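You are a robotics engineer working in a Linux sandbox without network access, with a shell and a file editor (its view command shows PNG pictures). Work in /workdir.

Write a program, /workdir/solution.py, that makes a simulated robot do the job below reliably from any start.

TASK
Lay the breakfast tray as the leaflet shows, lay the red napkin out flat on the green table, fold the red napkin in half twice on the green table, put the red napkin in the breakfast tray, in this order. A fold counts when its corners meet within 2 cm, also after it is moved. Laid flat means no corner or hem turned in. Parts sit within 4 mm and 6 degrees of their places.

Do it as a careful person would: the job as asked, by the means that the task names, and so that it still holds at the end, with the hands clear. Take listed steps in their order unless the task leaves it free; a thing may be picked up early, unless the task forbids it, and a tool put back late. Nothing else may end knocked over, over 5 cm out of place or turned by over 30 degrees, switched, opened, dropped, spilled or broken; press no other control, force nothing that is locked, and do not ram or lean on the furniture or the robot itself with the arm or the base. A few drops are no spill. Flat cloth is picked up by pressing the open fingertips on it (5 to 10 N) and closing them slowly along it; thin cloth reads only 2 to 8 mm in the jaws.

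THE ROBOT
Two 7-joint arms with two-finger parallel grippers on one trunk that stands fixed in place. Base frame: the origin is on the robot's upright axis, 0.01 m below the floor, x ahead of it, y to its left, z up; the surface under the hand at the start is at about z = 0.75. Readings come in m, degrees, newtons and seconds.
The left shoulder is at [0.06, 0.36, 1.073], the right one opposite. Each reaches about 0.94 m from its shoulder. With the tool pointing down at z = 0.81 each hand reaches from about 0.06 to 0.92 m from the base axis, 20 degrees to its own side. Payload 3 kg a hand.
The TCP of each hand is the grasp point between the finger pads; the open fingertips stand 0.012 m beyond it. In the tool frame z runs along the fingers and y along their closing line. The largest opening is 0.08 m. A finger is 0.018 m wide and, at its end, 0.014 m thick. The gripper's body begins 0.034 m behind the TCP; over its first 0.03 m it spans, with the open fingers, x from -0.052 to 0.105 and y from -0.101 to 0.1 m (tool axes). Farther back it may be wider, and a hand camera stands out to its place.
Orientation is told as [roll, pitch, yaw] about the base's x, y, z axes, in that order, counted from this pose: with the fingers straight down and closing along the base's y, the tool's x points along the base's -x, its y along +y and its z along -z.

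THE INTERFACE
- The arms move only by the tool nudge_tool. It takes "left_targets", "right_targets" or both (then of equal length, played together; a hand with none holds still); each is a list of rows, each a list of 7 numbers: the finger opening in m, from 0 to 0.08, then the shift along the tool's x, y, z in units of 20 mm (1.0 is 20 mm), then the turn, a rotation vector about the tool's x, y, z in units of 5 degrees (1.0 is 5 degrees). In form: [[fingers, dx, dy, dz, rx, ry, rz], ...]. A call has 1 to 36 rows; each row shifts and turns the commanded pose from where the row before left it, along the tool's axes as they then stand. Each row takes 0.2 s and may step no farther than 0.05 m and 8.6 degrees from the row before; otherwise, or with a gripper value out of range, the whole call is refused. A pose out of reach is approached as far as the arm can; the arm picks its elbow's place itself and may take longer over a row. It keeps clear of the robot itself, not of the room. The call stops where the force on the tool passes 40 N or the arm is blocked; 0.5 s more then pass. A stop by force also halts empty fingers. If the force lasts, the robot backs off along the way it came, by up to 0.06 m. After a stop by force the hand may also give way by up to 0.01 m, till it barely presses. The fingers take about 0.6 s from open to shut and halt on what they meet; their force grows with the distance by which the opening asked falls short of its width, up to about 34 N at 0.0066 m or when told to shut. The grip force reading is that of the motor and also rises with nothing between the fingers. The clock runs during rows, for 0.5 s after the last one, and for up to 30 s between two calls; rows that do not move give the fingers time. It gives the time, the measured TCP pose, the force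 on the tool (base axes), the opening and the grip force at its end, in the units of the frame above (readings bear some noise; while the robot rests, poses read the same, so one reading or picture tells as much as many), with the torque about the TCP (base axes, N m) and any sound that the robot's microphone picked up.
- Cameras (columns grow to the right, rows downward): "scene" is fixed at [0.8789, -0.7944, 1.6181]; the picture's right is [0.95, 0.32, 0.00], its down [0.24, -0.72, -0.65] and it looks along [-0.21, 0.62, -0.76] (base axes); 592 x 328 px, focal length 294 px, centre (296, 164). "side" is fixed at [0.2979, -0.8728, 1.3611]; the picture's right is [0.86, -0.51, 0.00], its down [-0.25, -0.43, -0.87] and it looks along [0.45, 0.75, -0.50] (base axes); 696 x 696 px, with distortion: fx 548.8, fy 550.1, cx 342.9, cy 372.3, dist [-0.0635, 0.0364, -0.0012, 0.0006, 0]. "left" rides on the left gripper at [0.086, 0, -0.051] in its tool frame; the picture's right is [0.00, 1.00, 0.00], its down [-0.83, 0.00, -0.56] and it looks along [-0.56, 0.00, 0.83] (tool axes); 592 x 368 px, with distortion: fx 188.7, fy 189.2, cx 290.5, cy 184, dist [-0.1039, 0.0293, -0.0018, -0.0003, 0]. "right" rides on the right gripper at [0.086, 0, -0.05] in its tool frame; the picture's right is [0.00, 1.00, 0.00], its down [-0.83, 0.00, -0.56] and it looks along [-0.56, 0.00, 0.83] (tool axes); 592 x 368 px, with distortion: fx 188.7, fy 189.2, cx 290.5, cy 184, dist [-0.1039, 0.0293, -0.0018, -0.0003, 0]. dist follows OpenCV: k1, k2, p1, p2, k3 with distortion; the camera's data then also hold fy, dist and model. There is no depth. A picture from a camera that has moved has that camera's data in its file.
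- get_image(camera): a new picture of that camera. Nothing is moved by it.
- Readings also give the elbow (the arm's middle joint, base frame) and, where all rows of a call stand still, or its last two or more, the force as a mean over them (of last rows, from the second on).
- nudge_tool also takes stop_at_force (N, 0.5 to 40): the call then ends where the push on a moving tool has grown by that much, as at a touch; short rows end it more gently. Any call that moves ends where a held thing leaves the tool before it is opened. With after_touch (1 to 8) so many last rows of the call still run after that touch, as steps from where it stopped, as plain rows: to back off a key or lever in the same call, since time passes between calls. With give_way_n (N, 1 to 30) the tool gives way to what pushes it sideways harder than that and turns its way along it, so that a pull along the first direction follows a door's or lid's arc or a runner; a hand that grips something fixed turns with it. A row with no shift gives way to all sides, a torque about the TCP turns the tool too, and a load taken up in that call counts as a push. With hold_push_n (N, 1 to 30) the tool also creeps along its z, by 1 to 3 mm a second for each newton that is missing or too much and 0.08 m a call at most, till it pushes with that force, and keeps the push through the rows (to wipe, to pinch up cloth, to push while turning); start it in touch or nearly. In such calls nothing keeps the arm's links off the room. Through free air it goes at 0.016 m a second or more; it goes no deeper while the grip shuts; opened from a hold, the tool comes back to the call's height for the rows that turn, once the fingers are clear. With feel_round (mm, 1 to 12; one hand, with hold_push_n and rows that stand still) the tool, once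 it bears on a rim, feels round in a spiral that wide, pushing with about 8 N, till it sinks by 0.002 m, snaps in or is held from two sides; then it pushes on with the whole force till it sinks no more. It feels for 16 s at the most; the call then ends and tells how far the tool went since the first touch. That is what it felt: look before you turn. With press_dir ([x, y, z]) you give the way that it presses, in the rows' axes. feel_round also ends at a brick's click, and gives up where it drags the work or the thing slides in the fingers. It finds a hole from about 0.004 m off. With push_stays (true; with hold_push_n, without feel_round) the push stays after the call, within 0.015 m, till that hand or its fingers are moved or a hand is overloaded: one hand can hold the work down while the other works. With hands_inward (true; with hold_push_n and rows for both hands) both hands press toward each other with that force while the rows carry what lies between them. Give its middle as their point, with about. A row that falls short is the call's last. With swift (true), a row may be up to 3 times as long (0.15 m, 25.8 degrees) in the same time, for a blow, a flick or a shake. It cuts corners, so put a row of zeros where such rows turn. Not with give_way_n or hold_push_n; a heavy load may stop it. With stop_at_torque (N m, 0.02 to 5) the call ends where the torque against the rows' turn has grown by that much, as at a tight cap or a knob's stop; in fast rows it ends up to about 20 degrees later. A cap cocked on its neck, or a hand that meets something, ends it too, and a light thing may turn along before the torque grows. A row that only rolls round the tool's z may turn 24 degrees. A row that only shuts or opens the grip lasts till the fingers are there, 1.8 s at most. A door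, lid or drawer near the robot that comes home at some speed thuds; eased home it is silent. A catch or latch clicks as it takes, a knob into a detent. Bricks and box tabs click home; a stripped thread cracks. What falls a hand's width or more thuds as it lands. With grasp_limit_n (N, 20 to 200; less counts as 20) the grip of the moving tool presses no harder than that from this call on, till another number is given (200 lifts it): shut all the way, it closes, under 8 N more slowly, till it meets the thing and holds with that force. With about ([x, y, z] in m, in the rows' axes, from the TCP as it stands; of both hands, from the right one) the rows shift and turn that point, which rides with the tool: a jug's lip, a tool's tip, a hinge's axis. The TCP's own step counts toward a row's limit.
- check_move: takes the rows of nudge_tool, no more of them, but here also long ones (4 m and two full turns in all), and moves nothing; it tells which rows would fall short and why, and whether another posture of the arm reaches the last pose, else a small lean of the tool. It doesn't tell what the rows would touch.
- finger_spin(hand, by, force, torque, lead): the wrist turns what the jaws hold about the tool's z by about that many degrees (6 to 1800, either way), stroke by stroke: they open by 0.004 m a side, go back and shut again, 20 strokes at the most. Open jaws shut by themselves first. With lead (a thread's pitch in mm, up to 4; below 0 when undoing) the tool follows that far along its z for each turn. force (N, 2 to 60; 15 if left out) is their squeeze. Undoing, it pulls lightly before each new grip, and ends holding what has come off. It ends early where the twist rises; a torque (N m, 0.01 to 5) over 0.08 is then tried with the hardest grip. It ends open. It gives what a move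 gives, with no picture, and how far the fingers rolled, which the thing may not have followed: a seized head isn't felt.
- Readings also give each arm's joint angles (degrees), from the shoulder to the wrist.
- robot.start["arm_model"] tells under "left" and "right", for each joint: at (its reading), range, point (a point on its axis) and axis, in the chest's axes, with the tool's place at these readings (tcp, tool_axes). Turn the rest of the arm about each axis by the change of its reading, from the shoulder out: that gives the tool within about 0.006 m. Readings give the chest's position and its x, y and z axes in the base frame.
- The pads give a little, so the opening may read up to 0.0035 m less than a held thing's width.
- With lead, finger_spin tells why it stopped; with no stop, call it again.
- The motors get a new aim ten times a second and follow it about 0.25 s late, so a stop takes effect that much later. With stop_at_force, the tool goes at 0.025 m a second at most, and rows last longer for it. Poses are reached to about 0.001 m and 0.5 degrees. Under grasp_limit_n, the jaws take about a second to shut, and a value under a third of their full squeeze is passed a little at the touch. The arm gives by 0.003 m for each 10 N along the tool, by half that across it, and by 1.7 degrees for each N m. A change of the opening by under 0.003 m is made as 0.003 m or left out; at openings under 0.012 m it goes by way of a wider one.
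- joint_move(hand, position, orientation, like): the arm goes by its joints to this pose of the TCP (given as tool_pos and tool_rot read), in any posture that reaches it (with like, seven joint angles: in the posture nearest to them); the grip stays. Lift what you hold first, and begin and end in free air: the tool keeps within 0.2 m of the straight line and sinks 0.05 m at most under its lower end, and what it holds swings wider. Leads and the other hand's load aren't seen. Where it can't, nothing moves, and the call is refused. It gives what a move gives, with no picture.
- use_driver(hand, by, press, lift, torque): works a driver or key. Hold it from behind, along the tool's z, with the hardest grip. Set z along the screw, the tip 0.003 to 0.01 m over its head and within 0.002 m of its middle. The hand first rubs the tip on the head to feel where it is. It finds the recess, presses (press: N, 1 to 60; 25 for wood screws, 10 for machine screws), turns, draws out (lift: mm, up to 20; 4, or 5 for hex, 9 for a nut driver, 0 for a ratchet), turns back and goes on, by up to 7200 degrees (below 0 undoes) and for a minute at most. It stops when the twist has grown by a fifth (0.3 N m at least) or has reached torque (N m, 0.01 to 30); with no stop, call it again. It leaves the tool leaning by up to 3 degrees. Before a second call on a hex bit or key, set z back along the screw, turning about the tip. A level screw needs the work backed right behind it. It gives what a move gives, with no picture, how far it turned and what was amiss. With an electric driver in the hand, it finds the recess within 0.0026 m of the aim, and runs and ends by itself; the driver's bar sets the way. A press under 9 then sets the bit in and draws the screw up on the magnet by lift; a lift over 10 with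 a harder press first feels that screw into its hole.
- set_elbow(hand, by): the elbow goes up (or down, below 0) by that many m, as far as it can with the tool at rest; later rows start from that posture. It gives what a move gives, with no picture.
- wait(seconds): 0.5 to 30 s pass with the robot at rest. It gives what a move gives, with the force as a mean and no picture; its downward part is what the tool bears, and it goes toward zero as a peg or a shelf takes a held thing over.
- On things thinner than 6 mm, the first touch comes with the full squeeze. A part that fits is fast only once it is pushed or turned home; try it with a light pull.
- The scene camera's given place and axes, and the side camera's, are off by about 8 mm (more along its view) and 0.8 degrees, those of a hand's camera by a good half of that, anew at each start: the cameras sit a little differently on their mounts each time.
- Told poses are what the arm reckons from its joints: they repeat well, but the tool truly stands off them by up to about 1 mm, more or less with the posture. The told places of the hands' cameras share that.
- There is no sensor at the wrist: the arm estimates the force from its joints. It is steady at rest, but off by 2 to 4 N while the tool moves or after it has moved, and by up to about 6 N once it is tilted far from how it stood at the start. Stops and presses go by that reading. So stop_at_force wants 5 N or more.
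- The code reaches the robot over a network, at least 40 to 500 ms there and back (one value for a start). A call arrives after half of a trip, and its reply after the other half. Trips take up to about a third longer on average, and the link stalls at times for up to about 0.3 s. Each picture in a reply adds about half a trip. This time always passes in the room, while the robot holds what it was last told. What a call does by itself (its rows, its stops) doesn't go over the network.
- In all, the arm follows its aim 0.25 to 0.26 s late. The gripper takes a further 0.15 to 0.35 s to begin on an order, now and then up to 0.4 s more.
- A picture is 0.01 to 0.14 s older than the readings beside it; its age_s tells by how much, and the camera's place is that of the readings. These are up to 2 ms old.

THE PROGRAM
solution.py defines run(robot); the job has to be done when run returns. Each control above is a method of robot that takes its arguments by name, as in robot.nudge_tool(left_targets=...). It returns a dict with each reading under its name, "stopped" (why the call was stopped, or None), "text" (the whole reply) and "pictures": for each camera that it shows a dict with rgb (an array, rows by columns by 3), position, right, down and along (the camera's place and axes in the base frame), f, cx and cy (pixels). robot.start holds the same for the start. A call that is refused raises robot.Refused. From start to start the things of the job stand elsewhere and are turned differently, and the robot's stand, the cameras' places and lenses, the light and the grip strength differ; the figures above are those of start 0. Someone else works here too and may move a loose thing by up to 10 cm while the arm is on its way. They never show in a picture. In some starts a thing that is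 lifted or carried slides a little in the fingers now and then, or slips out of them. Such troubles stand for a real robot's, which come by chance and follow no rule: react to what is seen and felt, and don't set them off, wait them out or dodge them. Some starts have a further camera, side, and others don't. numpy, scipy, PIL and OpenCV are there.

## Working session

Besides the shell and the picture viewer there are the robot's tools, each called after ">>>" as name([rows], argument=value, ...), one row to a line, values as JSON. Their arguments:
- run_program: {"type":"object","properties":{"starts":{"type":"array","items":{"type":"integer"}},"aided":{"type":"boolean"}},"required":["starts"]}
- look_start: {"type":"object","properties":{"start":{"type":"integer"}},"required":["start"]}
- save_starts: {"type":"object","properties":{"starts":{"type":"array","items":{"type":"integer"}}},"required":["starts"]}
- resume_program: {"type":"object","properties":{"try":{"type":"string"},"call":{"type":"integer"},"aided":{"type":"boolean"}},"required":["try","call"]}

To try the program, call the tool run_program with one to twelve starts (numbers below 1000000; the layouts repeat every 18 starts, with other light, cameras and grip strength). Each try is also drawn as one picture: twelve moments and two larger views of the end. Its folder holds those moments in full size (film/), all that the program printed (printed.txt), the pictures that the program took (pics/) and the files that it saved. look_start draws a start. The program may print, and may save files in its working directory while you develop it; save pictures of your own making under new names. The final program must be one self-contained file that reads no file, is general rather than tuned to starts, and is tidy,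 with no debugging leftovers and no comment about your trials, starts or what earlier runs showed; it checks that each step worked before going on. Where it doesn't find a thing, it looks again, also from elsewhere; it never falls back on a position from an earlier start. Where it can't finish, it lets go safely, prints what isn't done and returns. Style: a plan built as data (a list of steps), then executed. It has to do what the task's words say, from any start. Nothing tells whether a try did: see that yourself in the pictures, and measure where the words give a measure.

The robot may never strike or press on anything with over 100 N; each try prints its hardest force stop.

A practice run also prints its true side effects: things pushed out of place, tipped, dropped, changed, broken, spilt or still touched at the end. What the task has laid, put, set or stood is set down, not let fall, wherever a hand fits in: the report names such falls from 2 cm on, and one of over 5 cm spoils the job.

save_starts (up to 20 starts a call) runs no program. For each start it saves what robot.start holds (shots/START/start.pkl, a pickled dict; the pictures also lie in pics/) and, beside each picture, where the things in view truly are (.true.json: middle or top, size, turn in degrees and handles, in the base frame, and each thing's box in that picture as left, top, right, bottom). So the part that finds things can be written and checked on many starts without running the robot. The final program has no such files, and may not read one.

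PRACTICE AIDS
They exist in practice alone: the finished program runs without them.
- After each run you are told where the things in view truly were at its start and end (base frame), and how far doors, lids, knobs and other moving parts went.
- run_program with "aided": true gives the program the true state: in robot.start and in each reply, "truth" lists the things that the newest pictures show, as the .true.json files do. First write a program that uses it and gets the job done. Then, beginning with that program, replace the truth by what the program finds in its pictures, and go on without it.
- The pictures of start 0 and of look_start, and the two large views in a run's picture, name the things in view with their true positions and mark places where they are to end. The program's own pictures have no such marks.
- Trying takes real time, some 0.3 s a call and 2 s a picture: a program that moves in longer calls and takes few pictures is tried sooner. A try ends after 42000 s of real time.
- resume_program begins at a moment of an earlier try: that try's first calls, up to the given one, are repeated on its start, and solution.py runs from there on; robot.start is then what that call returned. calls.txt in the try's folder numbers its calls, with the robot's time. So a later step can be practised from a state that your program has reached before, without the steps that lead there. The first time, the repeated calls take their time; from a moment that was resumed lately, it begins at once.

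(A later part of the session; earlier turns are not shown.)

```bash
cd /workdir && cat src/85_lift.py
```

```text
# ---------------------------------------------------------------- holding the napkin

# How far from its shoulder a hand works: high over the table, down on it, and there with room to spare.
HIGH_RANGE, LOW_RANGE, EASY_RANGE = (0.27, 0.88), (0.38, 0.82), (0.39, 0.78)
ARMS_APART, LEAST_SPAN = 0.018, 0.19
CLOTH_READS, ONE_LAYER_READS, STALLED_READS = (0.001, 0.02), 0.00255, 0.008
SPLAY = 0.02
PINCH_PUSH, RESTING_PUSH = 9, 5

# A pinch's pose is that of the open fingers on the cloth. As they shut, the one on the tool's
# +y or -y side may keep its place: then still is 1 or -1, else 0. It reads within a range once it holds.
Pinch = namedtuple("Pinch", "pose gap still reads", defaults=[0, CLOTH_READS])
# How cloth is laid down: how long and wide it lies, how far the hands go while it sinks, how high they end,
# and how they are to stand about its middle when they take it next.
Drape = namedtuple("Drape", "length width run height next_stances")


def face_to_face(distance, yaw):
    """The stance of two hands that face each other, the left one with this yaw."""
    return {hand: pose(-side * distance / 2 * heading(yaw), yaw + 90 - 90 * side) for hand, side in SIDE.items()}


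def side_by_side(ahead):
    """The stance of two hands that hold a hem."""
    return {hand: pose([ahead, 0.14 * side, 0]) for hand, side in SIDE.items()}


def find_lanes(bench, stance, drape, facings):
    """Places to end a lay in, each after how tight it is there for the cloth and for hands that stand like this.

    The roomiest come first; above a tightness of 1, something hardly fits.
    """
    def off(mask):
        return chart.read(-chart.depth_in(mask), ends, 1)

    def least(margin, offsets):
        """For each end, the least that the margin comes to at these offsets from it."""
        cells = np.round(offsets @ bench.table[:3, :2] / (3 * chart.cell)).astype(int)
        shape = np.zeros([2 * abs(cells).max() + 1] * 2, np.uint8)
        shape[tuple(cells.T + abs(cells).max())] = 1
        return cv2.erode(margin.astype(np.float32), shape, borderType=cv2.BORDER_REPLICATE)

    chart = bench.chart
    bench.note_heights()
    ends = chart.point(np.moveaxis(np.indices(np.array(chart.bare.shape) // 3 + 20), 0, -1) * 3 - 30)
    on_table, off_wall = 1.5 * (bench.within_edges(ends) - 0.03), 2 * bench.before_wall(ends) - 0.02
    off_things, off_tall_things, off_leaflet = (off(bench.heights[0] > height) for height in (0.003, 0.03, 0.16))
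    off_loose_things = off((bench.fixed > 0) & (chart.distance_to(bench.on_tray | bench.tall) > 0.03))
    stations = [(stance, 0, LOW_RANGE, 0.02), (stance, drape.run, HIGH_RANGE, 0.08)]
    stations += [(poses, drape.length / 2 - 0.015, EASY_RANGE, 0.01) for poses in drape.next_stances]
    lanes = []
    for facing in facings:
        lane, forward = level_frame([0, 0, 0], facing), level_frame([0, 0, 0], wrapped(facing, 0, 180))
        across = (-drape.width / 2, drape.width / 2)
        lying, swept = (placed(lane, box((0.015 - length, 0.015), across, (0, 0), 0.03))
                        for length in (drape.length, drape.run + 0.03))
        margins = [least(on_table, lying), least(off_things, lying) - 0.01, least(off_loose_things, swept) - 0.025,
                   least(off_tall_things, swept) + 0.02]
        for (poses, back, (near, far), leeway), hand in product(stations, HANDS):
            if hand in poses:
                tool = level_frame(-back * heading(facing)) @ forward @ tool_frame(poses[hand])
                stretch = norm((ends + tool[:3, 3] - bench.arms.shoulder[hand])[..., :2])
                body = placed(tool, HAND_BODY)
                wrist = placed(level_frame(tool[:3, 3], -20 * SIDE[hand]) @ MIRROR[hand], UNDER_WRIST)
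                margins += [stretch - near, 1.5 * (far - stretch), least(off_tall_things, body) + leeway,
                            least(off_leaflet, wrist) + 2 * leeway - 0.03, least(off_wall, body)]
        tightness = np.exp(-np.array(margins) / 0.015).sum(axis=0)
        tightness += 6 * (ends[..., 1] - drape.length / 2 * lane[1, 0]) ** 2
        for _ in range(3):
            end = ends.reshape(-1, 3)[tightness.argmin()]
            lane = np.r_[end[:2], drape.height, facing]
            middle = level_frame(end - (drape.length / 2 - 0.015) * heading(facing)) @ forward
            gaps = [bench.arms.gap_between({hand: carried(p, middle) for hand, p in poses.items()})
                    for poses in (stance, *drape.next_stances) if len(poses) == 2]
            lanes.append((tightness.min() + np.exp((ARMS_APART - np.array(gaps)) / 0.01).sum(), lane))
            tightness[norm(ends - end) < 0.025] = np.inf
    return sorted(lanes, key=lambda option: option[0])


def ways_to_lay(bench, stance, drape, facings):
    """Lanes with their drapes, the best first. A long run is worth some tightness: it opens curled corners."""
    drapes = [(cost, drape._replace(run=drape.length + more)) for cost, more in ((0, 0.13), (0.5, 0.08), (1.5, 0.03))]
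    options = [(tightness + cost, lane, drape) for cost, drape in drapes
               for tightness, lane in find_lanes(bench, stance, drape, facings)]
    return [option[1:] for option in sorted(options, key=lambda option: option[0])]


def behind(place, back, height):
    return np.r_[place[:2] - back * heading(place[3])[:2], height, place[3:]]


def descent(lane, drape):
    """The places that the hands pass as they lay cloth down in this lane."""
    return [behind(lane, drape.run, drape.length + 0.025), behind(lane, drape.run - 0.01, drape.length + 0.003),
            behind(lane, drape.length - 0.03, drape.length - 0.04), behind(lane, 0.02, drape.height + 0.005), lane]


class Lift:
    """Pinches that are led as one. A place tells where their middle is: [x, y, height, heading]."""

    def __init__(self, bench, pinches, facing):
        self.bench, self.arms, self.pinches = bench, bench.arms, pinches
        poses = {hand: p + np.r_[still * gap / 2 * heading(p[5] + 90), 0, 0, 0]
                 for hand, (p, gap, still, _) in pinches.items()}
        middle = np.mean([p[:3] for p in poses.values()], axis=0)
        self.place = np.r_[middle - UP * bench.top, facing]
        self.offsets = {hand: carried(p, inverse(level_frame(middle, facing))) for hand, p in poses.items()}
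        self.way_in = {hand: [raised(pinch.pose, 0.1), pinch.pose] for hand, pinch in pinches.items()}

    def stance(self):
        """The hands' poses about their middle when they stand side by side."""
        about_turn = level_frame([0, 0, 0], self.place[3] - wrapped(self.place[3], 0, 180))
        return {hand: carried(p, about_turn) for hand, p in self.offsets.items()}

    def poses(self, place):
        motion = level_frame(place[:3] + UP * self.bench.top, place[3])
        poses = {hand: carried(p, motion) for hand, p in self.offsets.items()}
        return {hand: self.bench.reaching(hand, p[:3], p[5]) for hand, p in poses.items()}

    def paths(self, *places):
        stops = [self.place, *places]
        passed = [self.poses(place) for a, b in zip(stops, stops[1:])
                  for place in np.linspace(a, b, int(max(norm((b - a)[:3]) / 0.1, abs(b - a)[3] / 12)) + 2)[1:]]
        return {hand: [poses[hand] for poses in passed] for hand in self.offsets}

    def lead(self, *places, speed=0.12, **options):
        self.arms.move(self.paths(*places), speed, **options)
        self.place = places[-1]

    def fits(self, *places):
        """Whether the hands have room and the arms keep clear of each other on the way through these places."""
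        paths = self.paths(*places)
        passed = [dict(zip(paths, poses)) for poses in zip(*paths.values())]
        return (all(self.bench.room(hand, p) > -0.008 for poses in passed for hand, p in poses.items())
                and all(len(poses) == 1 or self.arms.gap_between(poses) > ARMS_APART for poses in passed))

    def can_pass(self, *places):
        """Whether the robot, too, finds that way possible from the posture that it has now."""
        return self.fits(*places) and self.arms.can_follow({hand: self.way_in[hand] + path
                                                            for hand, path in self.paths(*places).items()})

    def touch_down(self):
        self.arms.follow({hand: [at_height(self.arms.aim[hand], self.bench.top + FINGERTIP + 0.005)]
                          for hand in self.pinches}, 0.025, stop_at_force=7)

    def get_ready(self, posture):
        """High above the table, turn the hands as the pinches need them and park an idle one.

        Close to its shoulder, an arm presses steadily only with the elbow out.
        """
        bench, arms = self.bench, self.arms
        arms.move({hand: [bench.reaching(hand, arms.aim[hand][:3], self.pinches[hand].pose[5])
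                          if hand in self.pinches else bench.parked(hand)] for hand in HANDS})
        for hand, pinch in self.pinches.items():
            arms.set_elbow(hand, posture if norm(arms.outward(hand, pinch.pose)) > 0.42 else ELBOW_OUT)

    def approach(self):
        """Set the open fingertips on the cloth."""
        self.arms.gap.update({hand: pinch.gap for hand, pinch in self.pinches.items()})
        self.bench.travel({hand: raised(pinch.pose, 0.04) for hand, pinch in self.pinches.items()})
        self.touch_down()

    def bear_down(self):
        self.slide_fingers({hand: pinch.gap for hand, pinch in self.pinches.items()}, 1, 6, hold_push_n=RESTING_PUSH)

    def press_and_slide(self, motions):
        """Set the fingertips on the cloth and take it along as each hand goes through its level motions."""
        arms = self.arms
        self.approach()
        self.bear_down()
        arms.follow({hand: [carried(arms.aim[hand], motion) for motion in way] for hand, way in motions.items()},
                    0.035, hold_push_n=RESTING_PUSH)
        self.rise()

    def slide_fingers(self, gaps, rows, pause, **options):
        """Bring the pressing fingertips to these openings; those that are to keep their place do so."""
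        slides = {hand: pinch.still * (self.arms.gap[hand] - gaps[hand]) / 2 for hand, pinch in self.pinches.items()}
        self.arms.jaws(gaps, rows, pause, slides, **options)

    def close(self):
        """Shut the pressing fingers gently; where they stall on a blunt ridge, squeeze it flat."""
        arms, shut = self.arms, dict.fromkeys(self.pinches, 0.0)
        self.slide_fingers(shut, 12, 7, hold_push_n=PINCH_PUSH, grasp_limit_n=SQUEEZE)
        stalled = {hand: 0.0 for hand in self.pinches if arms.opening(hand) > STALLED_READS}
        for squeeze in (200, SQUEEZE) if stalled else ():
            arms.jaws(stalled, 1, 5, grasp_limit_n=squeeze)
        self.rise(0.008, 0.02)

    def nip(self):
        """Shut the fingers just clear of the table, so that they take all layers alike by their edges."""
        self.bear_down()
        self.rise(0.0025, 0.02)
        self.arms.jaws(dict.fromkeys(self.pinches, 0.0), 12, grasp_limit_n=SQUEEZE)
        self.rise(0.008, 0.02)

    def take(self, closing=close):
        """Press the open fingertips on the cloth, close them slowly along it and make sure that they hold it."""
        bench = self.bench
        earlier, bench.tried = bench.tried, bench.tried + [pinch.pose for pinch in self.pinches.values()]
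        self.approach()
        closing(self)
        self.way_in = {hand: [] for hand in self.pinches}
        missed = [pinch.pose for hand, pinch in self.pinches.items()
                  if not pinch.reads[0] < self.arms.opening(hand) < pinch.reads[1]]
        if missed:
            bench.tried = earlier + missed
            self.unpinch()
            self.rise()
            raise Setback("the fingers did not catch the napkin")

    def check(self):
        if min(self.arms.opening(hand) for hand in self.pinches) < CLOTH_READS[0]:
            raise Setback("the napkin slipped from the fingers")

    def shake(self, stroke):
        arms = self.arms
        arms.move({hand: [arms.aim[hand] + np.r_[stroke, 0, 0, 0], arms.aim[hand]] * 2 for hand in self.pinches},
                  0.74, swift=True)
        arms.rest(0.7)
        arms.aim.update({hand: arms.measured(hand) for hand in self.pinches})

    def span(self):
        return norm((self.offsets["left"] - self.offsets["right"])[:2])

    def set_apart(self, span):
        for p in self.offsets.values():
            p[:2] = 0, np.sign(p[1]) * span / 2

    def stretch(self):
        """Move the hands apart till the cloth between them is taut, then ease it a little."""
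        least = self.span()
        self.set_apart(max(least, 0.4))
        self.arms.follow(self.paths(self.place), 0.008, stop_at_force=5)
        self.set_apart(max(least, norm((self.arms.measured("left") - self.arms.measured("right"))[:3]) - 0.012))
        self.lead(self.place)

    def lay(self, lane, drape, speed):
        """Let the hanging hem graze the table, then sink while going ahead, so that the cloth trails out flat."""
        start, *onward = descent(lane, drape)
        self.bench.napkin = at_height(behind(lane, drape.length / 2, 0)[:3], self.bench.top)
        self.lead(start, speed=0.2)
        self.arms.rest(1.5)
        self.lead(*onward, speed=speed)

    def unpinch(self):
        """Loosen the fingers, then open them while they press, which smooths their pleat out."""
        self.touch_down()
        self.arms.jaws(dict.fromkeys(self.pinches, 0.012), 2)
        self.slide_fingers({hand: pinch.gap for hand, pinch in self.pinches.items()}, 10, 5, hold_push_n=RESTING_PUSH)

    def let_go_of_hem(self):
        """Land moving back and inward, which splays the drooping corners; then open, and draw the slack out."""
        spare = min(self.arms.gap_between(self.poses(self.place)) - ARMS_APART, self.span() - LEAST_SPAN)
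        self.set_apart(self.span() - np.clip(spare, 0, 2 * SPLAY))
        self.lead(behind(self.place, SPLAY, FINGERTIP + 0.01), speed=0.05)
        self.unpinch()
        lane = level_frame([0, 0, 0], self.place[3])
        pulls = {hand: placed(lane, [2 * SPLAY, np.sign(p[1]) * SPLAY, 0]) for hand, p in self.offsets.items()}
        self.arms.follow({hand: [self.arms.aim[hand] + np.r_[pull, 0, 0, 0]] for hand, pull in pulls.items()}, 0.03,
                         hold_push_n=RESTING_PUSH)

    def push_over(self):
        """Open the fingers and lay the ridge that stood between them over to the front."""
        self.arms.jaws(dict.fromkeys(self.pinches, 0.03), 3)
        self.arms.follow(self.paths(behind(self.place, -0.04, 0.03)), 0.06)
        self.rise()

    def rise(self, height=0.06, speed=0.08):
        self.arms.follow({hand: [raised(self.arms.aim[hand], height)] for hand in self.pinches}, speed)
```

```bash
cd /workdir && cat src/90_napkin.py
```

```text
# ---------------------------------------------------------------- spreading the napkin

NARROW_GAP, WIDE_GAP = 0.048, 0.066
ALMOST_OPEN = 0.85
BY_A_HEM = Drape(0.36, 0.37, 0.39, 0.04, [face_to_face(0.33, -90), side_by_side(-0.165), side_by_side(0.165)])
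BY_A_DIAGONAL = Drape(0.29, 0.48, 0.32, 0.05, [])
BY_A_CORNER = Drape(0.46, 0.2, 0.47, 0.03, [])
SHAKING_HEIGHT = 0.42


def hem_likeness(first, second):
    """How much two corners of the outline look like the ends of one hem, from 0 to 1."""
    ends = [a.squareness * (1 + 2 * np.exp(-(angle_between(a.sides, b.point - a.point).min() / 18) ** 2))
            for a, b in ((first, second), (second, first))]
    return (sum(ends) + 4 * np.exp(-((norm(first.point - second.point) - NAPKIN) / 0.13) ** 2)) / 10


def count_near(point, others):
    return sum(norm(p[:2] - point[:2]) < 0.09 for p in others)


def has_room(bench, hand, pinch):
    """Whether the hand gets to this pinch on the table or in the tray's bed, clear of other things."""
    tips = placed(tool_frame(pinch.pose), finger_points(pinch.gap))
    return (bench.room(hand, pinch.pose) > 0 and bench.within_edges(tips).min() > 0.002
            and bench.clearance(tips) > -TRAY_FLOOR - 0.004
            and norm(bench.arms.outward(hand, pinch.pose)) > LOW_RANGE[0] - 0.03)


def corner_pinches(bench, sheet, hand, corner, toward, turn):
    """The pinches of a corner after which the hand can turn that much, each with its cost, the best first.

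    Narrow jaws take the top layer alone. They open wider where they close aslant to the weave or have missed.
    """
    side = min(corner.sides, key=lambda direction: angle_between(direction, toward))
    options = []
    for askew in range(0, 360, 15):
        gap = min(NARROW_GAP + 0.006 * (count_near(corner.point, bench.tried) + (20 < askew % 90 < 70)), WIDE_GAP)
        yaw = wrapped(bearing(side) + 90 + askew, MIDDLE_YAW[hand])
        site = sheet.pinch_site(corner.point, yaw, gap) if abs(yaw + turn - MIDDLE_YAW[hand]) < 115 else None
        if site is None:
            continue
        still = np.sign((site - corner.point) @ heading(yaw + 90))
        pinch = Pinch(bench.reaching(hand, at_height(site, bench.top + FINGERTIP), yaw), gap, still)
        costs = [0.04 * (askew % 180 > 0 and corner.squareness > SQUARE_ENOUGH / 2), abs(wrapped(askew, 0, 180)) / 2000,
                 norm(site - corner.point), 2 * max(EASY_RANGE[0] - norm(bench.arms.outward(hand, site)), 0),
                 abs(yaw + turn) / 20000, abs(pinch.pose[4]) / 600, 0.02 * bench.times_tried(pinch.pose)]
        if has_room(bench, hand, pinch):
            options.append((sum(costs), pinch))
    return sorted(options, key=lambda option: option[0])


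def promise(bench, pair):
    """How well a lift by these two corners should go, given what has been tried."""
    return hem_likeness(*pair) - 0.06 * sum(count_near(corner.point, bench.tried + bench.last_held) for corner in pair)


def lanes_for_hems(bench):
    """The best lanes for laying the napkin by a hem, away from the robot and toward it."""
    facings = bearing(bench.table[:, 0]) + np.arange(-30, 21, 10)
    return [find_lanes(bench, side_by_side(0), BY_A_HEM, facings + way)[0][1] for way in (0, 180)]


def slide_on_table(bench, sheet, motion):
    """Press on the napkin with both hands and take it through this level motion; tells whether they could."""
    turn = bearing(motion[:, 0])
    for askew in (0, -15, 15, -30, 30, -45, 45):
        presses = {}
        for hand, side in SIDE.items():
            outward = side * heading(90 - turn / 2 + askew)
            for distance in np.arange(0.06, 0.15, 0.01):
                press = Pinch(pose(sheet.middle + distance * outward + FINGERTIP * UP, bearing(-outward)), 0.02, 0)
                if (sheet.chart.read(sheet.depth, press.pose[:3]) > 0.028 and has_room(bench, hand, press)
                        and has_room(bench, hand, press._replace(pose=carried(press.pose, motion)))):
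                    presses[hand] = press
        if len(presses) < 2:
            continue
        hands = Lift(bench, presses, 0)
        start = hands.place
        goal = np.r_[placed(motion, start[:3]), turn]
        if hands.fits(start, goal):
            hands.get_ready(ELBOW_OUT)
            if hands.can_pass(start, goal):
                motions = [level_frame(place[:3], place[3]) @ level_frame(-start[:3])
                           for place in np.linspace(start, goal, 8)[1:]]
                hands.press_and_slide(dict.fromkeys(HANDS, motions))
                bench.napkin, bench.facing = placed(motion, sheet.middle), bench.facing + turn
                for poses in bench.tried, bench.last_held:
                    poses[:] = [carried(p, motion) for p in poses]
                return True
    return False


def turn_on_table(bench, sheet, turn):
    """Turn the napkin, on the way to where it has most room; tells whether the hands could."""
    shift = np.mean(lanes_for_hems(bench), axis=0)[:2] - sheet.middle[:2]
    goal = sheet.middle + np.r_[np.clip(shift, -0.06, 0.06), 0]
    return any(slide_on_table(bench, sheet, level_frame(goal, share * turn) @ level_frame(-sheet.middle))
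               for share in (1, 0.7))


def bring_hem_round(bench, sheet):
    """Turn the napkin till its most promising hem can be lifted; gives its outline.

    The far hem is laid with the longest run, so a near one goes there, too, once it has been laid in vain.
    """
    def turn_for(pair):
        across = np.cross(pair[0].point - pair[1].point, UP)
        turn = -bearing(across * np.sign(across @ (pair[0].point - sheet.middle)))
        in_vain = sheet.openness > ALMOST_OPEN and all(count_near(corner.point, bench.last_held) for corner in pair)
        return np.clip(turn, -80, 80) if 50 < abs(turn) <= (180 if in_vain else 130) else 0

    for _ in range(2):
        best = max(combinations(sheet.corners, 2), default=None,
                   key=lambda pair: promise(bench, pair) - 0.04 * bool(turn_for(pair)))
        if not (best and hem_likeness(*best) > 0.55 and turn_for(best) and turn_on_table(bench, sheet, turn_for(best))):
            break
        sheet = look_at_napkin(bench)
    return sheet


def lifts_by_two_corners(bench, sheet, turn_over):
    """Lifts by two corners of the outline that lie about side by side, the most promising first.

    The held hem leads, unless the napkin is to be turned over. A mere bundle is not laid close to the near edge.
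    """
    pairs = [(a, b) for a, b in product(sheet.corners, repeat=2)
             if norm(a.point - b.point) > 0.2 and abs(bearing(a.point - b.point) - 90) < 60]
    away, toward = lanes_for_hems(bench)
    for left, right in sorted(pairs, key=lambda pair: -promise(bench, pair))[:8]:
        ahead = bearing(left.point - right.point) - 90
        behind_hem = (sheet.middle - left.point) @ heading(ahead)
        taut = hem_likeness(left, right) > 0.6 and abs(norm(left.point - right.point) - NAPKIN) < 0.018
        is_near = behind_hem > (0.02 if bench.within_edges(toward[:3]) > 0.12 else 0.08)
        lane = toward if is_near != turn_over else away
        turn = wrapped(lane[3], 0, 180) - ahead
        options = product(corner_pinches(bench, sheet, "left", left, right.point - left.point, turn)[:12],
                          corner_pinches(bench, sheet, "right", right, left.point - right.point, turn)[:12])
        lifts = (Lift(bench, {"left": a, "right": b}, lane[3] - turn)
                 for (_, a), (_, b) in sorted(options, key=lambda pair: pair[0][0] + pair[1][0]))
        for lift in islice((lift for lift in lifts if lift.span() > LEAST_SPAN and lift.fits(lift.place)), 2):
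            length = NAPKIN + FINGERTIP - abs((lift.place[:3] - left.point) @ heading(ahead))
            drape = BY_A_HEM._replace(length=length, run=length)
            if lift.fits(*way_up(lift, lane), *descent(lane, drape)):
                yield lift, lane, drape, taut


def way_up(lift, lane):
    return behind(lift.place, 0, 0.3), behind(lane, 0.17, SHAKING_HEIGHT)


def hang_by_two_corners(bench, lift, lane, drape, taut):
    """Lift the napkin, shake it out unless it hangs taut, and lay it down with a long run if there is room for one."""
    lift.take()
    times = {hand: count_near(pinch.pose, bench.last_held) + 1 + (bench.arms.opening(hand) > ONE_LAYER_READS)
             for hand, pinch in lift.pinches.items()}
    lift.lead(*way_up(lift, lane), speed=0.2)
    span = lift.span()
    if not taut:
        lift.shake(-0.08 * UP)
        lift.check()
        lift.stretch()
        lift.shake(-0.09 * bench.table[:3, 0])
    hanging = BY_A_DIAGONAL if lift.span() + 2 * drape.length > 2.9 * NAPKIN else drape
    for way in ways_to_lay(bench, lift.stance(), hanging, [lane[3]]):
        if lift.can_pass(*descent(*way)):
            lane, drape = way
            break
    else:
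        lift.set_apart(span)
    lift.lay(behind(lane, SPLAY, drape.height), drape._replace(run=drape.run - SPLAY), 0.15)
    lift.let_go_of_hem()
    lift.rise()
    bench.tried, bench.last_held = [], [bench.arms.aim[hand] for hand in HANDS for _ in range(times[hand])]


def hang_by_one_corner(bench, sheet):
    """Lift the napkin by one point and lay it across the table at full length: its far tip is then a corner."""
    options = []
    for hand in HANDS:
        stance = {hand: pose([0, 0, 0], MIDDLE_YAW[hand])}
        tightness, lane = find_lanes(bench, stance, BY_A_CORNER, (-105, -90, -75, 75, 90, 105))[0]
        options += [(cost - 0.02 * corner.squareness + 0.05 * tightness, hand, pinch, lane) for corner in sheet.corners
                    for cost, pinch in corner_pinches(bench, sheet, hand, corner, sheet.middle - corner.point, 0)]
    if not options:
        raise Setback("no hand can take the napkin where it lies")
    _, hand, pinch, lane = min(options, key=lambda option: option[0])
    lift = Lift(bench, {hand: pinch}, lane[3] + pinch.pose[5] - MIDDLE_YAW[hand])
    lift.get_ready(ELBOW_UP)
    lift.take()
    lift.lead(behind(lift.place, 0, 0.3), behind(lane, 0.25, 0.53), speed=0.2)
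    lift.shake(-0.1 * UP)
    lift.check()
    lift.lay(lane, BY_A_CORNER, 0.17)
    lift.push_over()
    bench.tried, bench.last_held, bench.outcomes = [], [], []


def uncover(bench, part):
    """Lift the napkin off the part and lay it back toward its own middle."""
    sheet, hidden = Sheet(bench, bench.views), at_height(bench.parts[part][:3, 3], bench.top)
    away = unit(sheet.middle - hidden)
    beside = [Corner(hidden + distance * away, [away], 0) for distance in (0.08, 0.1, 0.12)]
    bench.note_heights()
    options = [(cost + norm(spot.point - hidden), hand, pinch) for spot, hand in product(beside, HANDS)
               for cost, pinch in corner_pinches(bench, sheet, hand, spot, away, 0)]
    if options:
        _, hand, pinch = min(options, key=lambda option: option[0])
        lift = Lift(bench, {hand: pinch._replace(still=0)}, bearing(away))
        lift.get_ready(ELBOW_UP)
        lift.take()
        lift.lead(behind(lift.place, 0, 0.12), behind(lift.place, -0.08, 0.12), behind(lift.place, -0.12, 0.05),
                  speed=0.06)
        lift.push_over()


def shake_out(bench, sheet):
    """Lift the napkin by two corners, or by one where that isn't possible or has not opened it for long.

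    If it has often come out almost flat, it is turned over: a corner that curls under then curls up.
    """
    bench.outcomes.append(sheet.openness > ALMOST_OPEN)
    if len(bench.outcomes) < 10 or any(bench.outcomes[-10:]):
        sheet = bring_hem_round(bench, sheet)
        turn_over = bench.outcomes[-1] and sum(bench.outcomes) % 6 == 5
        for lift, lane, drape, taut in islice(lifts_by_two_corners(bench, sheet, turn_over), 5):
            lift.get_ready(ELBOW_UP)
            if lift.can_pass(*way_up(lift, lane), *descent(lane, drape)):
                return hang_by_two_corners(bench, lift, lane, drape, taut)
    hang_by_one_corner(bench, sheet)


def pressing(bench, hand, point, inward, stroke):
    """Shut fingertips on the cloth, as near to the point as they can stand and then go outward by the stroke."""
    for inset, yaw in product(np.arange(0, 0.11, 0.015), (90, 45, 0)):
        site = at_height(point + inset * inward, bench.top + FINGERTIP)
        end = Pinch(bench.reaching(hand, site, bearing(bench.table[:, 0]) - SIDE[hand] * yaw), 0.0, 0)
        start = end._replace(pose=carried(end.pose, level_frame(stroke * inward)))
        if has_room(bench, hand, end) and has_room(bench, hand, start):
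            return start
    return None


def pull_taut(bench, ends, slack):
    """Hold one end down and stroke this much slack out toward the other, which has more room; tells if it could."""
    off_things = bench.chart.distance_to(bench.fixed > 0)
    fixed, loose = sorted(ends, key=lambda end: min(bench.within_edges(end), bench.chart.read(off_things, end),
                                                    end[0] - EASY_RANGE[0] + 0.05))
    way = unit(loose - fixed)
    holder, stroker = HANDS if way[1] < 0 else HANDS[::-1]
    presses = {holder: pressing(bench, holder, fixed + 0.03 * way, way, 0),
               stroker: pressing(bench, stroker, loose - max(0.015, 0.03 - slack) * way, -way, slack)}
    if any(press is None for press in presses.values()):
        return False
    hands = Lift(bench, presses, 0)
    hands.get_ready(ELBOW_OUT)
    if not hands.can_pass(hands.place):
        return False
    hands.press_and_slide({holder: [np.eye(4)], stroker: [level_frame(slack * way)]})
    return True


def smooth_out(bench):
    """Pull an almost open napkin along its shorter diagonal till it lies flat and square; gives its outline."""
    pulled = np.zeros(2)
    for pulls_left in range(4, -1, -1):
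        sheet = look_at_napkin(bench)
        corners, _, tips, stray, bluntness = sheet.quadrangle(0)
        ends = corners if stray < 0.012 else tips
        diagonals = norm(ends[:2] - ends[2:])
        shorter = diagonals.argmin()
        slack = (diagonals.max() if is_flat(sheet) else DIAGONAL + 0.008) - diagonals[shorter]
        helps = (sheet.openness > ALMOST_OPEN and bluntness.max() < 0.02 and 0.007 < slack < 0.06
                 and abs(diagonals[shorter] - pulled[shorter]) > 0.003)
        if not (helps and pulls_left and pull_taut(bench, ends[shorter::2], slack)):
            break
        pulled[shorter] = diagonals[shorter]
    return sheet


def spread_napkin(bench):
    """Hang the napkin from its corners, lay it down and smooth it, till it lies flat."""
    bench.map_table(bench.look_around(STANDPOINTS[0]))
    for _ in range(8):
        sheet = smooth_out(bench)
        leeway = np.interp(sum(bench.outcomes), (4, 10), (0, 0.004))
        if is_flat(sheet, leeway):
            bench.tried, bench.outcomes, bench.facing = [], [], bearing(bench.table[:, 0])
            return
        shake_out(bench, sheet)
    raise Setback("the napkin does not lie flat")
```

```bash
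cd /workdir && cat dev/debug.py dev/ft.py dev/r7.py dev/r6.py dev/e20.py; cat g1.py ex.sh; ls dev
```

```text
# ======== development only ========
import pickle, time, traceback
np.set_printoptions(precision=4, suppress=True, linewidth=200)
TRUE = dict(zip(PARTS, ['blue juice glass', 'white egg cup', 'small honey jar', 'salt shaker', 'white egg']))
JOINTS = []
class Spy:
    me = None
    def __init__(s, robot):
        s.r = robot; s.start = robot.start; s.Refused = robot.Refused; s.n = 0; s.t = 0; s.truth = {}; Spy.me = s; s.last = None; s.pics = {}; s.f = open('log.txt', 'w'); s.t0 = time.time()
    def __getattr__(s, name):
        def call(**kw):
            r = getattr(s.r, name)(**kw); s.n += 1
            if 'time_s' in r: s.t = r['time_s']; s.last = r; JOINTS.append((s.n, {k: r[k] for k in r if k.endswith(('angles', 'elbow', 'tool_pos', 'tool_rot', '_force', 'gap'))}))
            for t in r.get('truth') or []: s.truth[t['name'] + ('_top' if 'top' in t else '')] = t
            ex = [l for l in r['text'].split('\n') if not l.startswith(('left_', 'right_', 'chest', 'time_s', 'left joints', 'right joints', 'taken', 'stops so far', 'hardest press')) and 'as much as was asked' not in l]
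            if ex and name != 'check_move': log('  !', name, str(ex)[:260])
            if name == 'check_move': s.checked = r['text']
            if name == 'get_image':
                c = kw['camera']; s.pics[s.n] = dict({k: v for k, v in r['pictures'][c].items() if k != 'rgb'}, cam=c, truth=dict(s.truth), read={k: v for k, v in (s.last or {}).items() if k not in ('text', 'truth', 'pictures')})
            return r
        return call
def log(*a):
    __import__('builtins').print(f'[{Spy.me.n} {Spy.me.t:.0f}s]', *a, file=Spy.me.f, flush=True)
def true_frame(part):
    t = Spy.me.truth.get(TRUE[part])
    return None if t is None else level_frame(t['centre'], t['yaw'] - 90, t['tilt'])
def fr(f): return None if f is None else f'{(f[:3, 3] * 1e3).round(1)} tilt {angle_between(f[:3, 2], UP):.1f}@{bearing(f[:, 2]):.0f}'
def trace(name, after=None, before=None, owner=None):
    fn = getattr(owner, name) if owner else globals()[name]
    def w(*a, **k):
        if before: log(name, '>', before(*a, **k))
        try: r = fn(*a, **k)
        except Setback as e:
            if not getattr(e, 'seen', 0): log('SETBACK in', name, e); e.seen = 1
            raise
        if after: log(name, after(r, *a, **k))
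        return r
    setattr(owner, name, w) if owner else globals().__setitem__(name, w)
def true_held(b, hand, part):
    t = true_frame(part)
    return None if t is None else inverse(tool_frame(b.arms.measured(hand))) @ t
trace('locate', lambda r, b, p: (p.name, [q.name[:5] for q in b.parts], fr(b.parts[p]), fr(true_frame(p))))
trace('uncover', lambda r, b, p: p.name)
trace('make_room', lambda r, b, p: p.name)
trace('plan_transfer', lambda r, b, p, g: r and (r.hand, round(float(r.cost), 1), r.take.round(3).tolist(), r.give.round(3).tolist(), 'direct' if r.goal is g else 'relay'))
trace('pick_up', lambda r, b, h, p, t: (fr(r), fr(true_held(b, h, p)), b.arms.opening(h)))
trace('check_hold', lambda r, b, h, p, held, v: ('same' if r is held else 'SLID ' + fr(r), fr(true_held(b, h, p)), b.arms.opening(h)))
trace('touch', lambda r, a, h, g, *x: (r, ((a.measured(h) - g)[:3] * 1e3).round(1).tolist(), a.force(h).tolist()), owner=Arms)
trace('seen_in_seat', lambda r, b, p, pl, h: ('goal', fr(seat(b, p, pl)), 'seen', fr(r), 'true', fr(true_frame(p))))
trace('lay_part')
BENCH = []
_init = Bench.__init__
def _keep(self, robot): _init(self, robot); BENCH.append(self)
Bench.__init__ = _keep
def spied(fn):
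    def run(robot):
        spy = Spy(robot)
        try: fn(spy)
        except Exception as e: type(e).__name__ == 'TimeUp' or log(traceback.format_exc()) or __import__('builtins').print(traceback.format_exc()[-200:])
        finally:
            b = BENCH[-1]
            log('END real', round(time.time() - spy.t0))
            pickle.dump(dict(joints=JOINTS, pics=spy.pics, mount={h: (m.told, m.error) for h, m in b.arms.mount.items()}, table=b.table, half=b.table_half, tray=b.tray), open('data.pkl', 'wb'))
    return run
CUR = [FIRST_FOLD]
EFS = {}
def EF(b):
    k = (id(b.chart), CUR[0].width)
    if k not in EFS: EFS[k] = folding_place(b, CUR[0])
    return EFS[k]
def mm(f, p): return (placed(inverse(f), p)[..., :2] * 1e3).round().astype(int).tolist()
trace('slide_on_table', lambda r, b, s, m: ('T0', r, round(bearing(m[:, 0])), inframe(EF(b)), rel()))
trace('bring_to_edge', lambda r, b, f: ('T1', mm(EF(b), r), inframe(EF(b)), rel(), EF(b)[:3, 3].round(3).tolist()), lambda b, f: CUR.__setitem__(0, f))
def bites(b):
    out = []
    for h in HANDS:
        o = placed(inverse(tool_frame(b.arms.measured(h))), own()); x, y, z = o[norm(o).argmin()] * 1e3; out.append([round(x), round(y * SIDE[h]), round(12 - z)])
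    return out
PICS = [(4,)]
def pair(b, off=0):
    for c in HANDS: zoom(b, c, np.s_[190:315, int(215 - off * SIDE[c]):int(365 - off * SIDE[c])])
_glide = Arms.glide
def _glide2(a, paths, g):
    _glide(a, paths, g); b = BENCH[-1]; _glide2.k += 1
    if _glide2.k in PICS[0] or g == 0:
        pair(b, g * 1e3); log('T2', _glide2.k, 'r%d' % a.aim['left'][3], inframe(EF(b)), gaps(b), (bites(b), joints(b)) if g == 0 else '')
Arms.glide = _glide2
FL = {}
def _planned(r, *a): FL.update(r); _glide2.k = 0; return 'T1 lean', [round(f.lean) for f in r.values()]
trace('plan_flips', _planned)
_jaws = Arms.jaws
def _jaws2(a, g, *x, **k):
    b = BENCH[-1]
    if g.get('left') == .016: pair(b); log('T3', inframe(EF(b)), gaps(b), mm(EF(b), [f.far for f in FL.values()]), bites(b), joints(b))
    _jaws(a, g, *x, **k)
Arms.jaws = _jaws2
def _folded(r, b, f): pair(b, 60); return 'T4', inframe(EF(b)), rel()
trace('fold_napkin', _folded)
_judge = judge_fold
def judge_fold(b, sheet, fold):
    ok = False
    try: _judge(b, sheet, fold); ok = True
    finally:
        q = sheet.quadrangle(b.facing + 90); log('T5 CHECK', 1 + (fold.width < NAPKIN), ok, (q.sides * 1e3).round().astype(int), round(q.stray * 1e3), (q.bluntness * 1e3).round().astype(int), mm(EF(b), q.corners), rel())
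_swing = Arms.swing
def _swing2(a, h, p, j):
    n = Spy.me.n; _swing(a, h, p, j)
    if n == Spy.me.n: log('  ! swing refused', h, j)
Arms.swing = _swing2
import resource
trace('put_napkin_in_tray', lambda r, b: ('T9 DONE', rel(), inframe(b.tray), resource.getrusage(0).ru_maxrss // 1000))
trace('slide_packet', lambda r, b, p, *g: ('T6', inframe(g[-1]), rel()))
trace('draw_over_rim', lambda r, b, s, g: ('T7', inframe(g), rel()))
trace('pull_taut', lambda r, b, e, l: (r, round(1e3 * l), rel()))
trace('turn_on_table', lambda r, b, s, t: ('TWIST', r, round(t)))
trace('hang_by_one_corner', before=lambda b, s: '')
trace('spread_napkin', lambda r, b: ('FLAT', nap(b)))
trace('hang_by_two_corners', before=lambda b, l, lane, d, taut: 'HANG2 %s %d' % ('calm' if taut else 'slack', round(lane[3])))
LIMIT = 3600
time_limit(LIMIT); retrace()
_fh = free_hands
def free_hands(b):
    _fh(b)
    if Spy.me.t > LIMIT + 50 or os.path.exists('/workdir/dev/STOP'): raise TimeUp
run = spied(run)
import resource
_judge6 = judge_fold
def judge_fold(b, sheet, fold):
    try: _judge6(b, sheet, fold)
    except Undone:
        if not (len(sheet.views) == 1 or sorted(rel())[1 if fold.width == NAPKIN else 5] <= 20): raise
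_put = put_napkin_in_tray
def put_napkin_in_tray(b):
    _put(b); log('T9 CYCLE', rel(), inframe(b.tray)); log('RSS', resource.getrusage(0).ru_maxrss // 1000); raise Undone('again')
trace('slide_packet', lambda r, b, p, *g: ('T6', inframe(g[-1]), rel()))
trace('draw_over_rim', lambda r, b, s, g: ('T7', inframe(g), rel()))
trace('pull_taut', lambda r, b, e, l: (r, round(1e3 * l), rel()))
trace('turn_on_table', lambda r, b, s, t: ('TWIST', r, round(t)))
trace('hang_by_one_corner', before=lambda b, s: '')
trace('spread_napkin', lambda r, b: ('FLAT', nap(b)))
trace('hang_by_two_corners', before=lambda b, l, lane, d, taut: 'HANG2 %s %d' % ('calm' if taut else 'slack', round(lane[3])))
LIMIT = 2600
time_limit(LIMIT); retrace()
_fh = free_hands
def free_hands(b):
    _fh(b)
    if Spy.me.t > LIMIT + 50 or os.path.exists('/workdir/dev/STOP'): raise TimeUp
run = spied(run)
def _restore(b):
    D = pickle.load(open('/workdir/runs/034_start7/data.pkl', 'rb'))
    for h in HANDS: b.arms.mount[h].error = D['mount'][h][1]
    b.table, b.table_half, b.tray = D['table'], D['half'], D['tray']
    for part, place in [s.arguments for s in ALL[1:6]]: b.parts[part] = seat(b, part, place); b.laid.add(part)
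    b.map_table(b.look_around(STANDPOINTS[0])); b.facing = bearing(b.table[:, 0])
ALL = PLAN[:]
def spread_napkin(b): raise TimeUp
PLAN[:] = [Step('restore', _restore, (), 1)] + PLAN[8:] + [Step('end', spread_napkin, (), 1)]
"""g1.py RUN: per scoop and hand: near corners at the edge -> after lifting -> gap, bite"""
import re,glob,sys,numpy as np
for f in sorted(glob.glob(f'runs/{sys.argv[1]}_start*/log.txt')):
    st=f.split('start')[1].split('/')[0]; k=0
    for l in open(f):
        m=re.match(r'\[(\d+) (\d+)s\] (.*)',l)
        if not m: continue
        n,t,x=m.groups()
        if x.startswith("bring_to_edge ('T1'"): d=eval(x[14:]); o=np.array(d[2]); near=np.flatnonzero(o[:,0]<100); near=near[np.argsort(-o[near,1])]; est=[p[0] for p in d[1][0]]
        elif x.startswith('T2 4'): roll=x.split()[2]; o4=np.array(eval(x[x.index('[['):x.index(']]')+2]))
        elif x.startswith('T2 ') and '(' in x:
            k+=1
            if k>int((sys.argv[2:] or [4])[0]): continue
            g=eval(x[x.index(']]')+3:x.index('(')]); b=eval(x[x.index('('):])[0]; F=1+(abs(o[near[0],1]-o[near[1],1])<100)
            print(st,n,'F%d'%F,roll,est,' | '.join(f'{o[i,0]},{o[i,2]} > {o4[i,0]},{o4[i,2]}' for i in near),g,[q[2] for q in b][:3-F])
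#!/bin/sh
# ex.sh RUN [START [from to]]
grep -hE "VARIANT|[ '][FT][0-9][ ']|Error|Setback|SETBACK|passed its|leant|CANNOT|  ! " runs/${1}_start${2:-*}/log.txt | awk -F'[[ ]' -v a=${3:-0} -v b=${4:-99999} '$2+0>=a && $2+0<=b' | sed -E "s/^\[([0-9]*) [0-9]*s\]/\1/; s/[,']//g; s/ [a-z_]* \(T/ T/; s/out of reach approached as far as the arm can/OOR/g; s/ \(1 is at the shoulder\)//g" | cut -c1-${W:-230}
base0.py
cd.py
debug.py
e1.py
e10.py
e11.py
e12.py
e13.py
e14.py
e15.py
e16.py
e17.py
e18.py
e19.py
e2.py
e20.py
e21.py
e22.py
e3.py
e4.py
e5.py
e6.py
e7.py
e8.py
e9.py
ft.py
fx.py
queue.json
r1.py
r2.py
r3.py
r4.py
r5.py
r6.py
r7.py
x.py
x_fold.py
```

```bash
cd /workdir && python g1.py 142 | head -90; cat dev/cd.py dev/x.py | head -120
```

```text
100 351 F1 r30 [-19, -20] -20,-5 > -8,18 | -18,-8 > -8,9 [1.8, 12.6] [3, 10]
100 409 F1 r29 [-18, -18] -22,-2 > -9,18 | -18,-12 > -18,-12 [1.8, 0.0] [4, -23]
100 467 F1 r29 [-17, -18] -22,-4 > -10,17 | -17,-12 > -17,-11 [1.8, 0.0] [8, -23]
100 525 F1 r29 [-17, -18] -22,-3 > -17,19 | -17,-12 > -17,-11 [1.8, 0.0] [7, -24]
101 895 F1 r26 [-21, -21] -20,6 > -4,21 | -22,-4 > -19,22 [1.8, 1.8] [7, 19]
101 959 F2 r35 [-24, -19] -11,-1 > -8,12 | -18,-5 > -17,16 [2.1, 2.1] [20]
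102 935 F1 r37 [-21, -21] -5,-15 > -7,10 | -13,-8 > -11,14 [12.0, 1.9] [-4, 7]
102 1194 F1 r37 [-18, -20] -4,-17 > -13,9 | -15,-8 > -13,16 [13.2, 1.9] [4, 9]
103 1613 F1 r42 [-22, -23] -10,16 > 2,24 | -19,-7 > -16,19 [1.8, 1.8] [8, 17]
106 672 F1 r40 [-24, -21] -17,-6 > -15,11 | -14,-15 > -10,10 [1.8, 14.7] [7, -1]
106 715 F1 r40 [-18, -16] -16,-9 > -16,12 | -12,-16 > -13,11 [1.8, 1.8] [11, 13]
106 812 F2 r39 [-23, -23] -17,-11 > -17,15 | -23,-10 > -19,26 [2.2, 2.2] [16]
90 599 F1 r40 [-23, -21] -17,-13 > -19,13 | -14,-9 > -17,8 [1.8, 1.8] [13, 8]
90 1063 F1 r40 [-20, -20] -13,-17 > -8,5 | -15,7 > -3,20 [2.2, 1.8] [2, 14]
90 1124 F2 r39 [-23, -21] -18,-6 > -16,16 | -17,16 > -14,18 [2.2, 2.2] [16]
91 722 F1 r44 [-22, -17] -11,16 > -6,24 | -17,-12 > -18,16 [1.8, 1.8] [3, 18]
91 786 F2 r39 [-25, -21] -11,-17 > -14,-16 | -18,-17 > -15,17 [14.4, 2.1] [15]
91 830 F2 r39 [-22, -16] -7,-14 > -10,4 | -12,-16 > -15,14 [3.6, 2.1] [17]
91 874 F2 r39 [-23, -21] -5,-18 > -8,3 | -16,-11 > -15,19 [3.6, 2.1] [19]
93 449 F1 r39 [-22, -24] -26,5 > -8,30 | -16,-6 > -15,15 [1.7, 1.7] [21, 8]
93 513 F2 r40 [-23, -22] -16,-11 > -19,15 | -15,-13 > -18,13 [2.4, 2.0] [22]
95 568 F1 r40 [-22, -22] -20,-1 > -17,19 | -16,2 > -14,13 [2.0, 2.0] [18, 10]
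95 629 F2 r40 [-22, -22] -13,-2 > -12,15 | -14,-13 > -16,15 [2.3, 2.3] [14]
98 674 F1 r41 [-23, -21] -16,9 > -6,22 | -17,-13 > -20,15 [1.8, 1.8] [7, 12]
98 739 F2 r40 [-21, -21] -15,-11 > -14,13 | -17,-11 > -19,18 [2.3, 2.2] [22]
98 920 F1 r41 [-21, -22] -22,-10 > -21,19 | -22,-6 > -19,17 [1.8, 1.8] [21, 13]
98 984 F2 r39 [-24, -21] -12,-1 > -11,19 | -15,-16 > -20,10 [2.2, 2.2] [14]
import os
def tp(b, x, y, z=0.0): return placed(b.table, [x, y, z])
def intab(b, p): return (placed(inverse(b.table), p) * 1e3).round().astype(int).tolist()
def own(): return np.array(Spy.me.truth['red napkin']['own_corners'])
def face(): o = own(); return '+' if np.cross(o[1] - o[0], o[2] - o[1])[2] > 0 else '-'
def nap(b):
    t = Spy.me.truth.get('red napkin')
    return t and (intab(b, t['own_corners']), t['lies_open'], round((t['top_z'] - b.top) * 1e3))
def gaps(b): return [round(b.arms.opening(h) * 1e3, 1) for h in HANDS]
def hands(b): return [(h[0], intab(b, b.arms.measured(h)[:3]), round(b.arms.opening(h) * 1e3, 1), b.arms.force(h).round().tolist()) for h in HANDS]
def snap(b, cam='scene'):
    b.robot.get_image(camera=cam); log('snap', nap(b), hands(b))
_sheet = Sheet.__init__
def _sheet2(self, b, views, *a):
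    _sheet(self, b, views, *a)
    c = self.chart; im = c.rgb.astype(np.uint8).copy()
    def cell(p): return tuple(int(q) for q in np.round(c.cells(p))[::-1])
    for p in self.edge[::3]: cv2.circle(im, cell(p), 0, (255, 255, 0), -1)
    for q in self.corners: cv2.circle(im, cell(q.point), 5 + int(6 * q.squareness), (0, 255, 255), 1)
    if 'red napkin' in Spy.me.truth:
        for p, col in zip(own(), [(255, 255, 255), (0, 0, 255), (0, 0, 0), (255, 0, 255)]): cv2.circle(im, cell(p), 3, col, -1)
    b.pic = (im, cell, Spy.me.n); save_top(b)
    q = self.quadrangle(0); log('sheet', (q.sides * 1e3).round().astype(int), round(q.stray * 1e3), nap(b))
def save_top(b):
    im = b.pic[0][15:325, 30:][::-1, ::-1].copy()
    cv2.putText(im, f'{b.pic[2]}', (44, 34), 0, 0.6, (255, 255, 255), 1)
    cv2.imwrite(f'top_{b.pic[2]:04d}.png', im[..., ::-1])
Sheet.__init__ = _sheet2
def restored(robot, src):
    b = Bench(robot); D = pickle.load(open(f'/workdir/runs/{src}/data.pkl', 'rb'))
    for h in HANDS: b.arms.mount[h].error = D['mount'][h][1]
    b.table, b.table_half, b.tray = D['table'], D['half'], D['tray']
    return b
def rel():
    if 'red napkin' not in Spy.me.truth: return None
    o = own(); return (norm(o[:, None] - o) * 1e3).round().astype(int)[np.triu_indices(4, 1)].tolist()
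def inlift(l):
    if 'red napkin' not in Spy.me.truth: return None
    return (placed(inverse(level_frame([*l.place[:2], l.bench.top], l.place[3])), own()) * 1e3).round().astype(int).tolist()
def shot(b, cam):
    im = np.array(b.robot.get_image(camera=cam)['pictures'][cam]['rgb'], np.uint8)
    im = cv2.resize(im, (500, 500))[120:420, 100:460] if cam == 'side' else im[20:320, 110:470] if cam == 'scene' else cv2.resize(im[:340, 86:494], (360, 300))
    cv2.imwrite(f'shot_{Spy.me.n:04d}.png', im[..., ::-1])
def swivel(b):
    out = []
    for h in HANDS:
        s = b.arms.shoulder[h]; d = b.arms.measured(h)[:3] - s
        out.append(int(SIDE[h] * (np.array(b.arms.state[h + '_elbow']) - s) @ heading(bearing(d) + 90) * 100))
    return out
_take = Lift.take
def _take2(l, *a, **k):
    b = l.bench; n0 = len(b.tried)
    ok = False
    try: _take(l, *a, **k); ok = True
    finally:
        for h, p in l.pinches.items():
            miss = not ok and any(q is p.pose for q in b.tried[n0:])
            log('PINCH', h[0], 'gap', p.gap, 'MISS' if miss else round(b.arms.opening(h) * 1e3, 1), intab(b, p.pose[:3])[:2], 'yaw', round(p.pose[5]), 'lean', round(p.pose[4]), 'sw', swivel(b)[h == 'right'])
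            if hasattr(b, 'pic'): cv2.line(b.pic[0], *[b.pic[1](p.pose[:3] + k * p.gap / 2 * heading(p.pose[5] + 90)) for k in (1, -1)], (0, 0, 0) if miss else (255, 255, 255), 2)
        if hasattr(b, 'pic'): save_top(b)
Lift.take = _take2
trace('stretch', lambda r, l: round(l.span(), 3), owner=Lift)
trace('lay', lambda r, l, lane, d, *a: (intab(l.bench, lane[:3])[:2], round(lane[3]), 'run%d' % round(1e3 * (d.run - d.length)), gaps(l.bench), inlift(l)), owner=Lift)
trace('let_go_of_hem', lambda r, l, *a: inlift(l), owner=Lift)
trace('push_over', lambda r, l: inlift(l), owner=Lift)
_cf = Arms.can_follow
def _cf2(a, paths):
    r = _cf(a, paths)
    if not r: log('CANNOT', getattr(Spy.me, 'checked', '')[:330].replace('\n', ' '))
    return r
Arms.can_follow = _cf2
trace('packet_frame', lambda r, b, s: ('PACKET', rel()))
trace('free_hands')
def print(*a): log('PRINT', *a)
def retrace():
    PLAN[:] = [s._replace(action=globals().get(s.action.__name__, s.action)) for s in PLAN]
def closeup(b, h, pt, yaw, z=.05):
    b.arms.gap[h] = OPEN
    b.travel({h: pose(at_height(pt, b.top + z) + .02 * heading(yaw), yaw)}, .08); shot(b, h)
class TimeUp(Exception): pass
def time_limit(seconds):
    look = globals()['look_at_napkin']
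    def limited(b):
        s = look(b)
        if Spy.me.t > seconds or os.path.exists('/workdir/dev/STOP'): raise TimeUp
        return s
    globals()['look_at_napkin'] = limited
def inframe(f): return (placed(inverse(f), own()) * 1e3).round().astype(int).tolist()
import json
def variant():
    q = json.load(open('/workdir/dev/queue.json')); json.dump(q[1:], open('/workdir/dev/queue.json', 'w')); log('VARIANT', q[0]); return q[0]
def zoom(b, cam='right', box=np.s_[90:340, 140:440]):
    im = np.array(b.robot.get_image(camera=cam)['pictures'][cam]['rgb'], np.float32)[box]
    im = 255 * np.clip(im / np.percentile(im, 99), 0, 1) ** .7
    cv2.imwrite(f'shot_{Spy.me.n:04d}.png', cv2.resize(im, (360, 300), interpolation=cv2.INTER_CUBIC).clip(0, 255).astype(np.uint8)[..., ::-1])
def joints(b): return [np.round(b.arms.state[h + '_joint angles']).astype(int).tolist() for h in HANDS]
```

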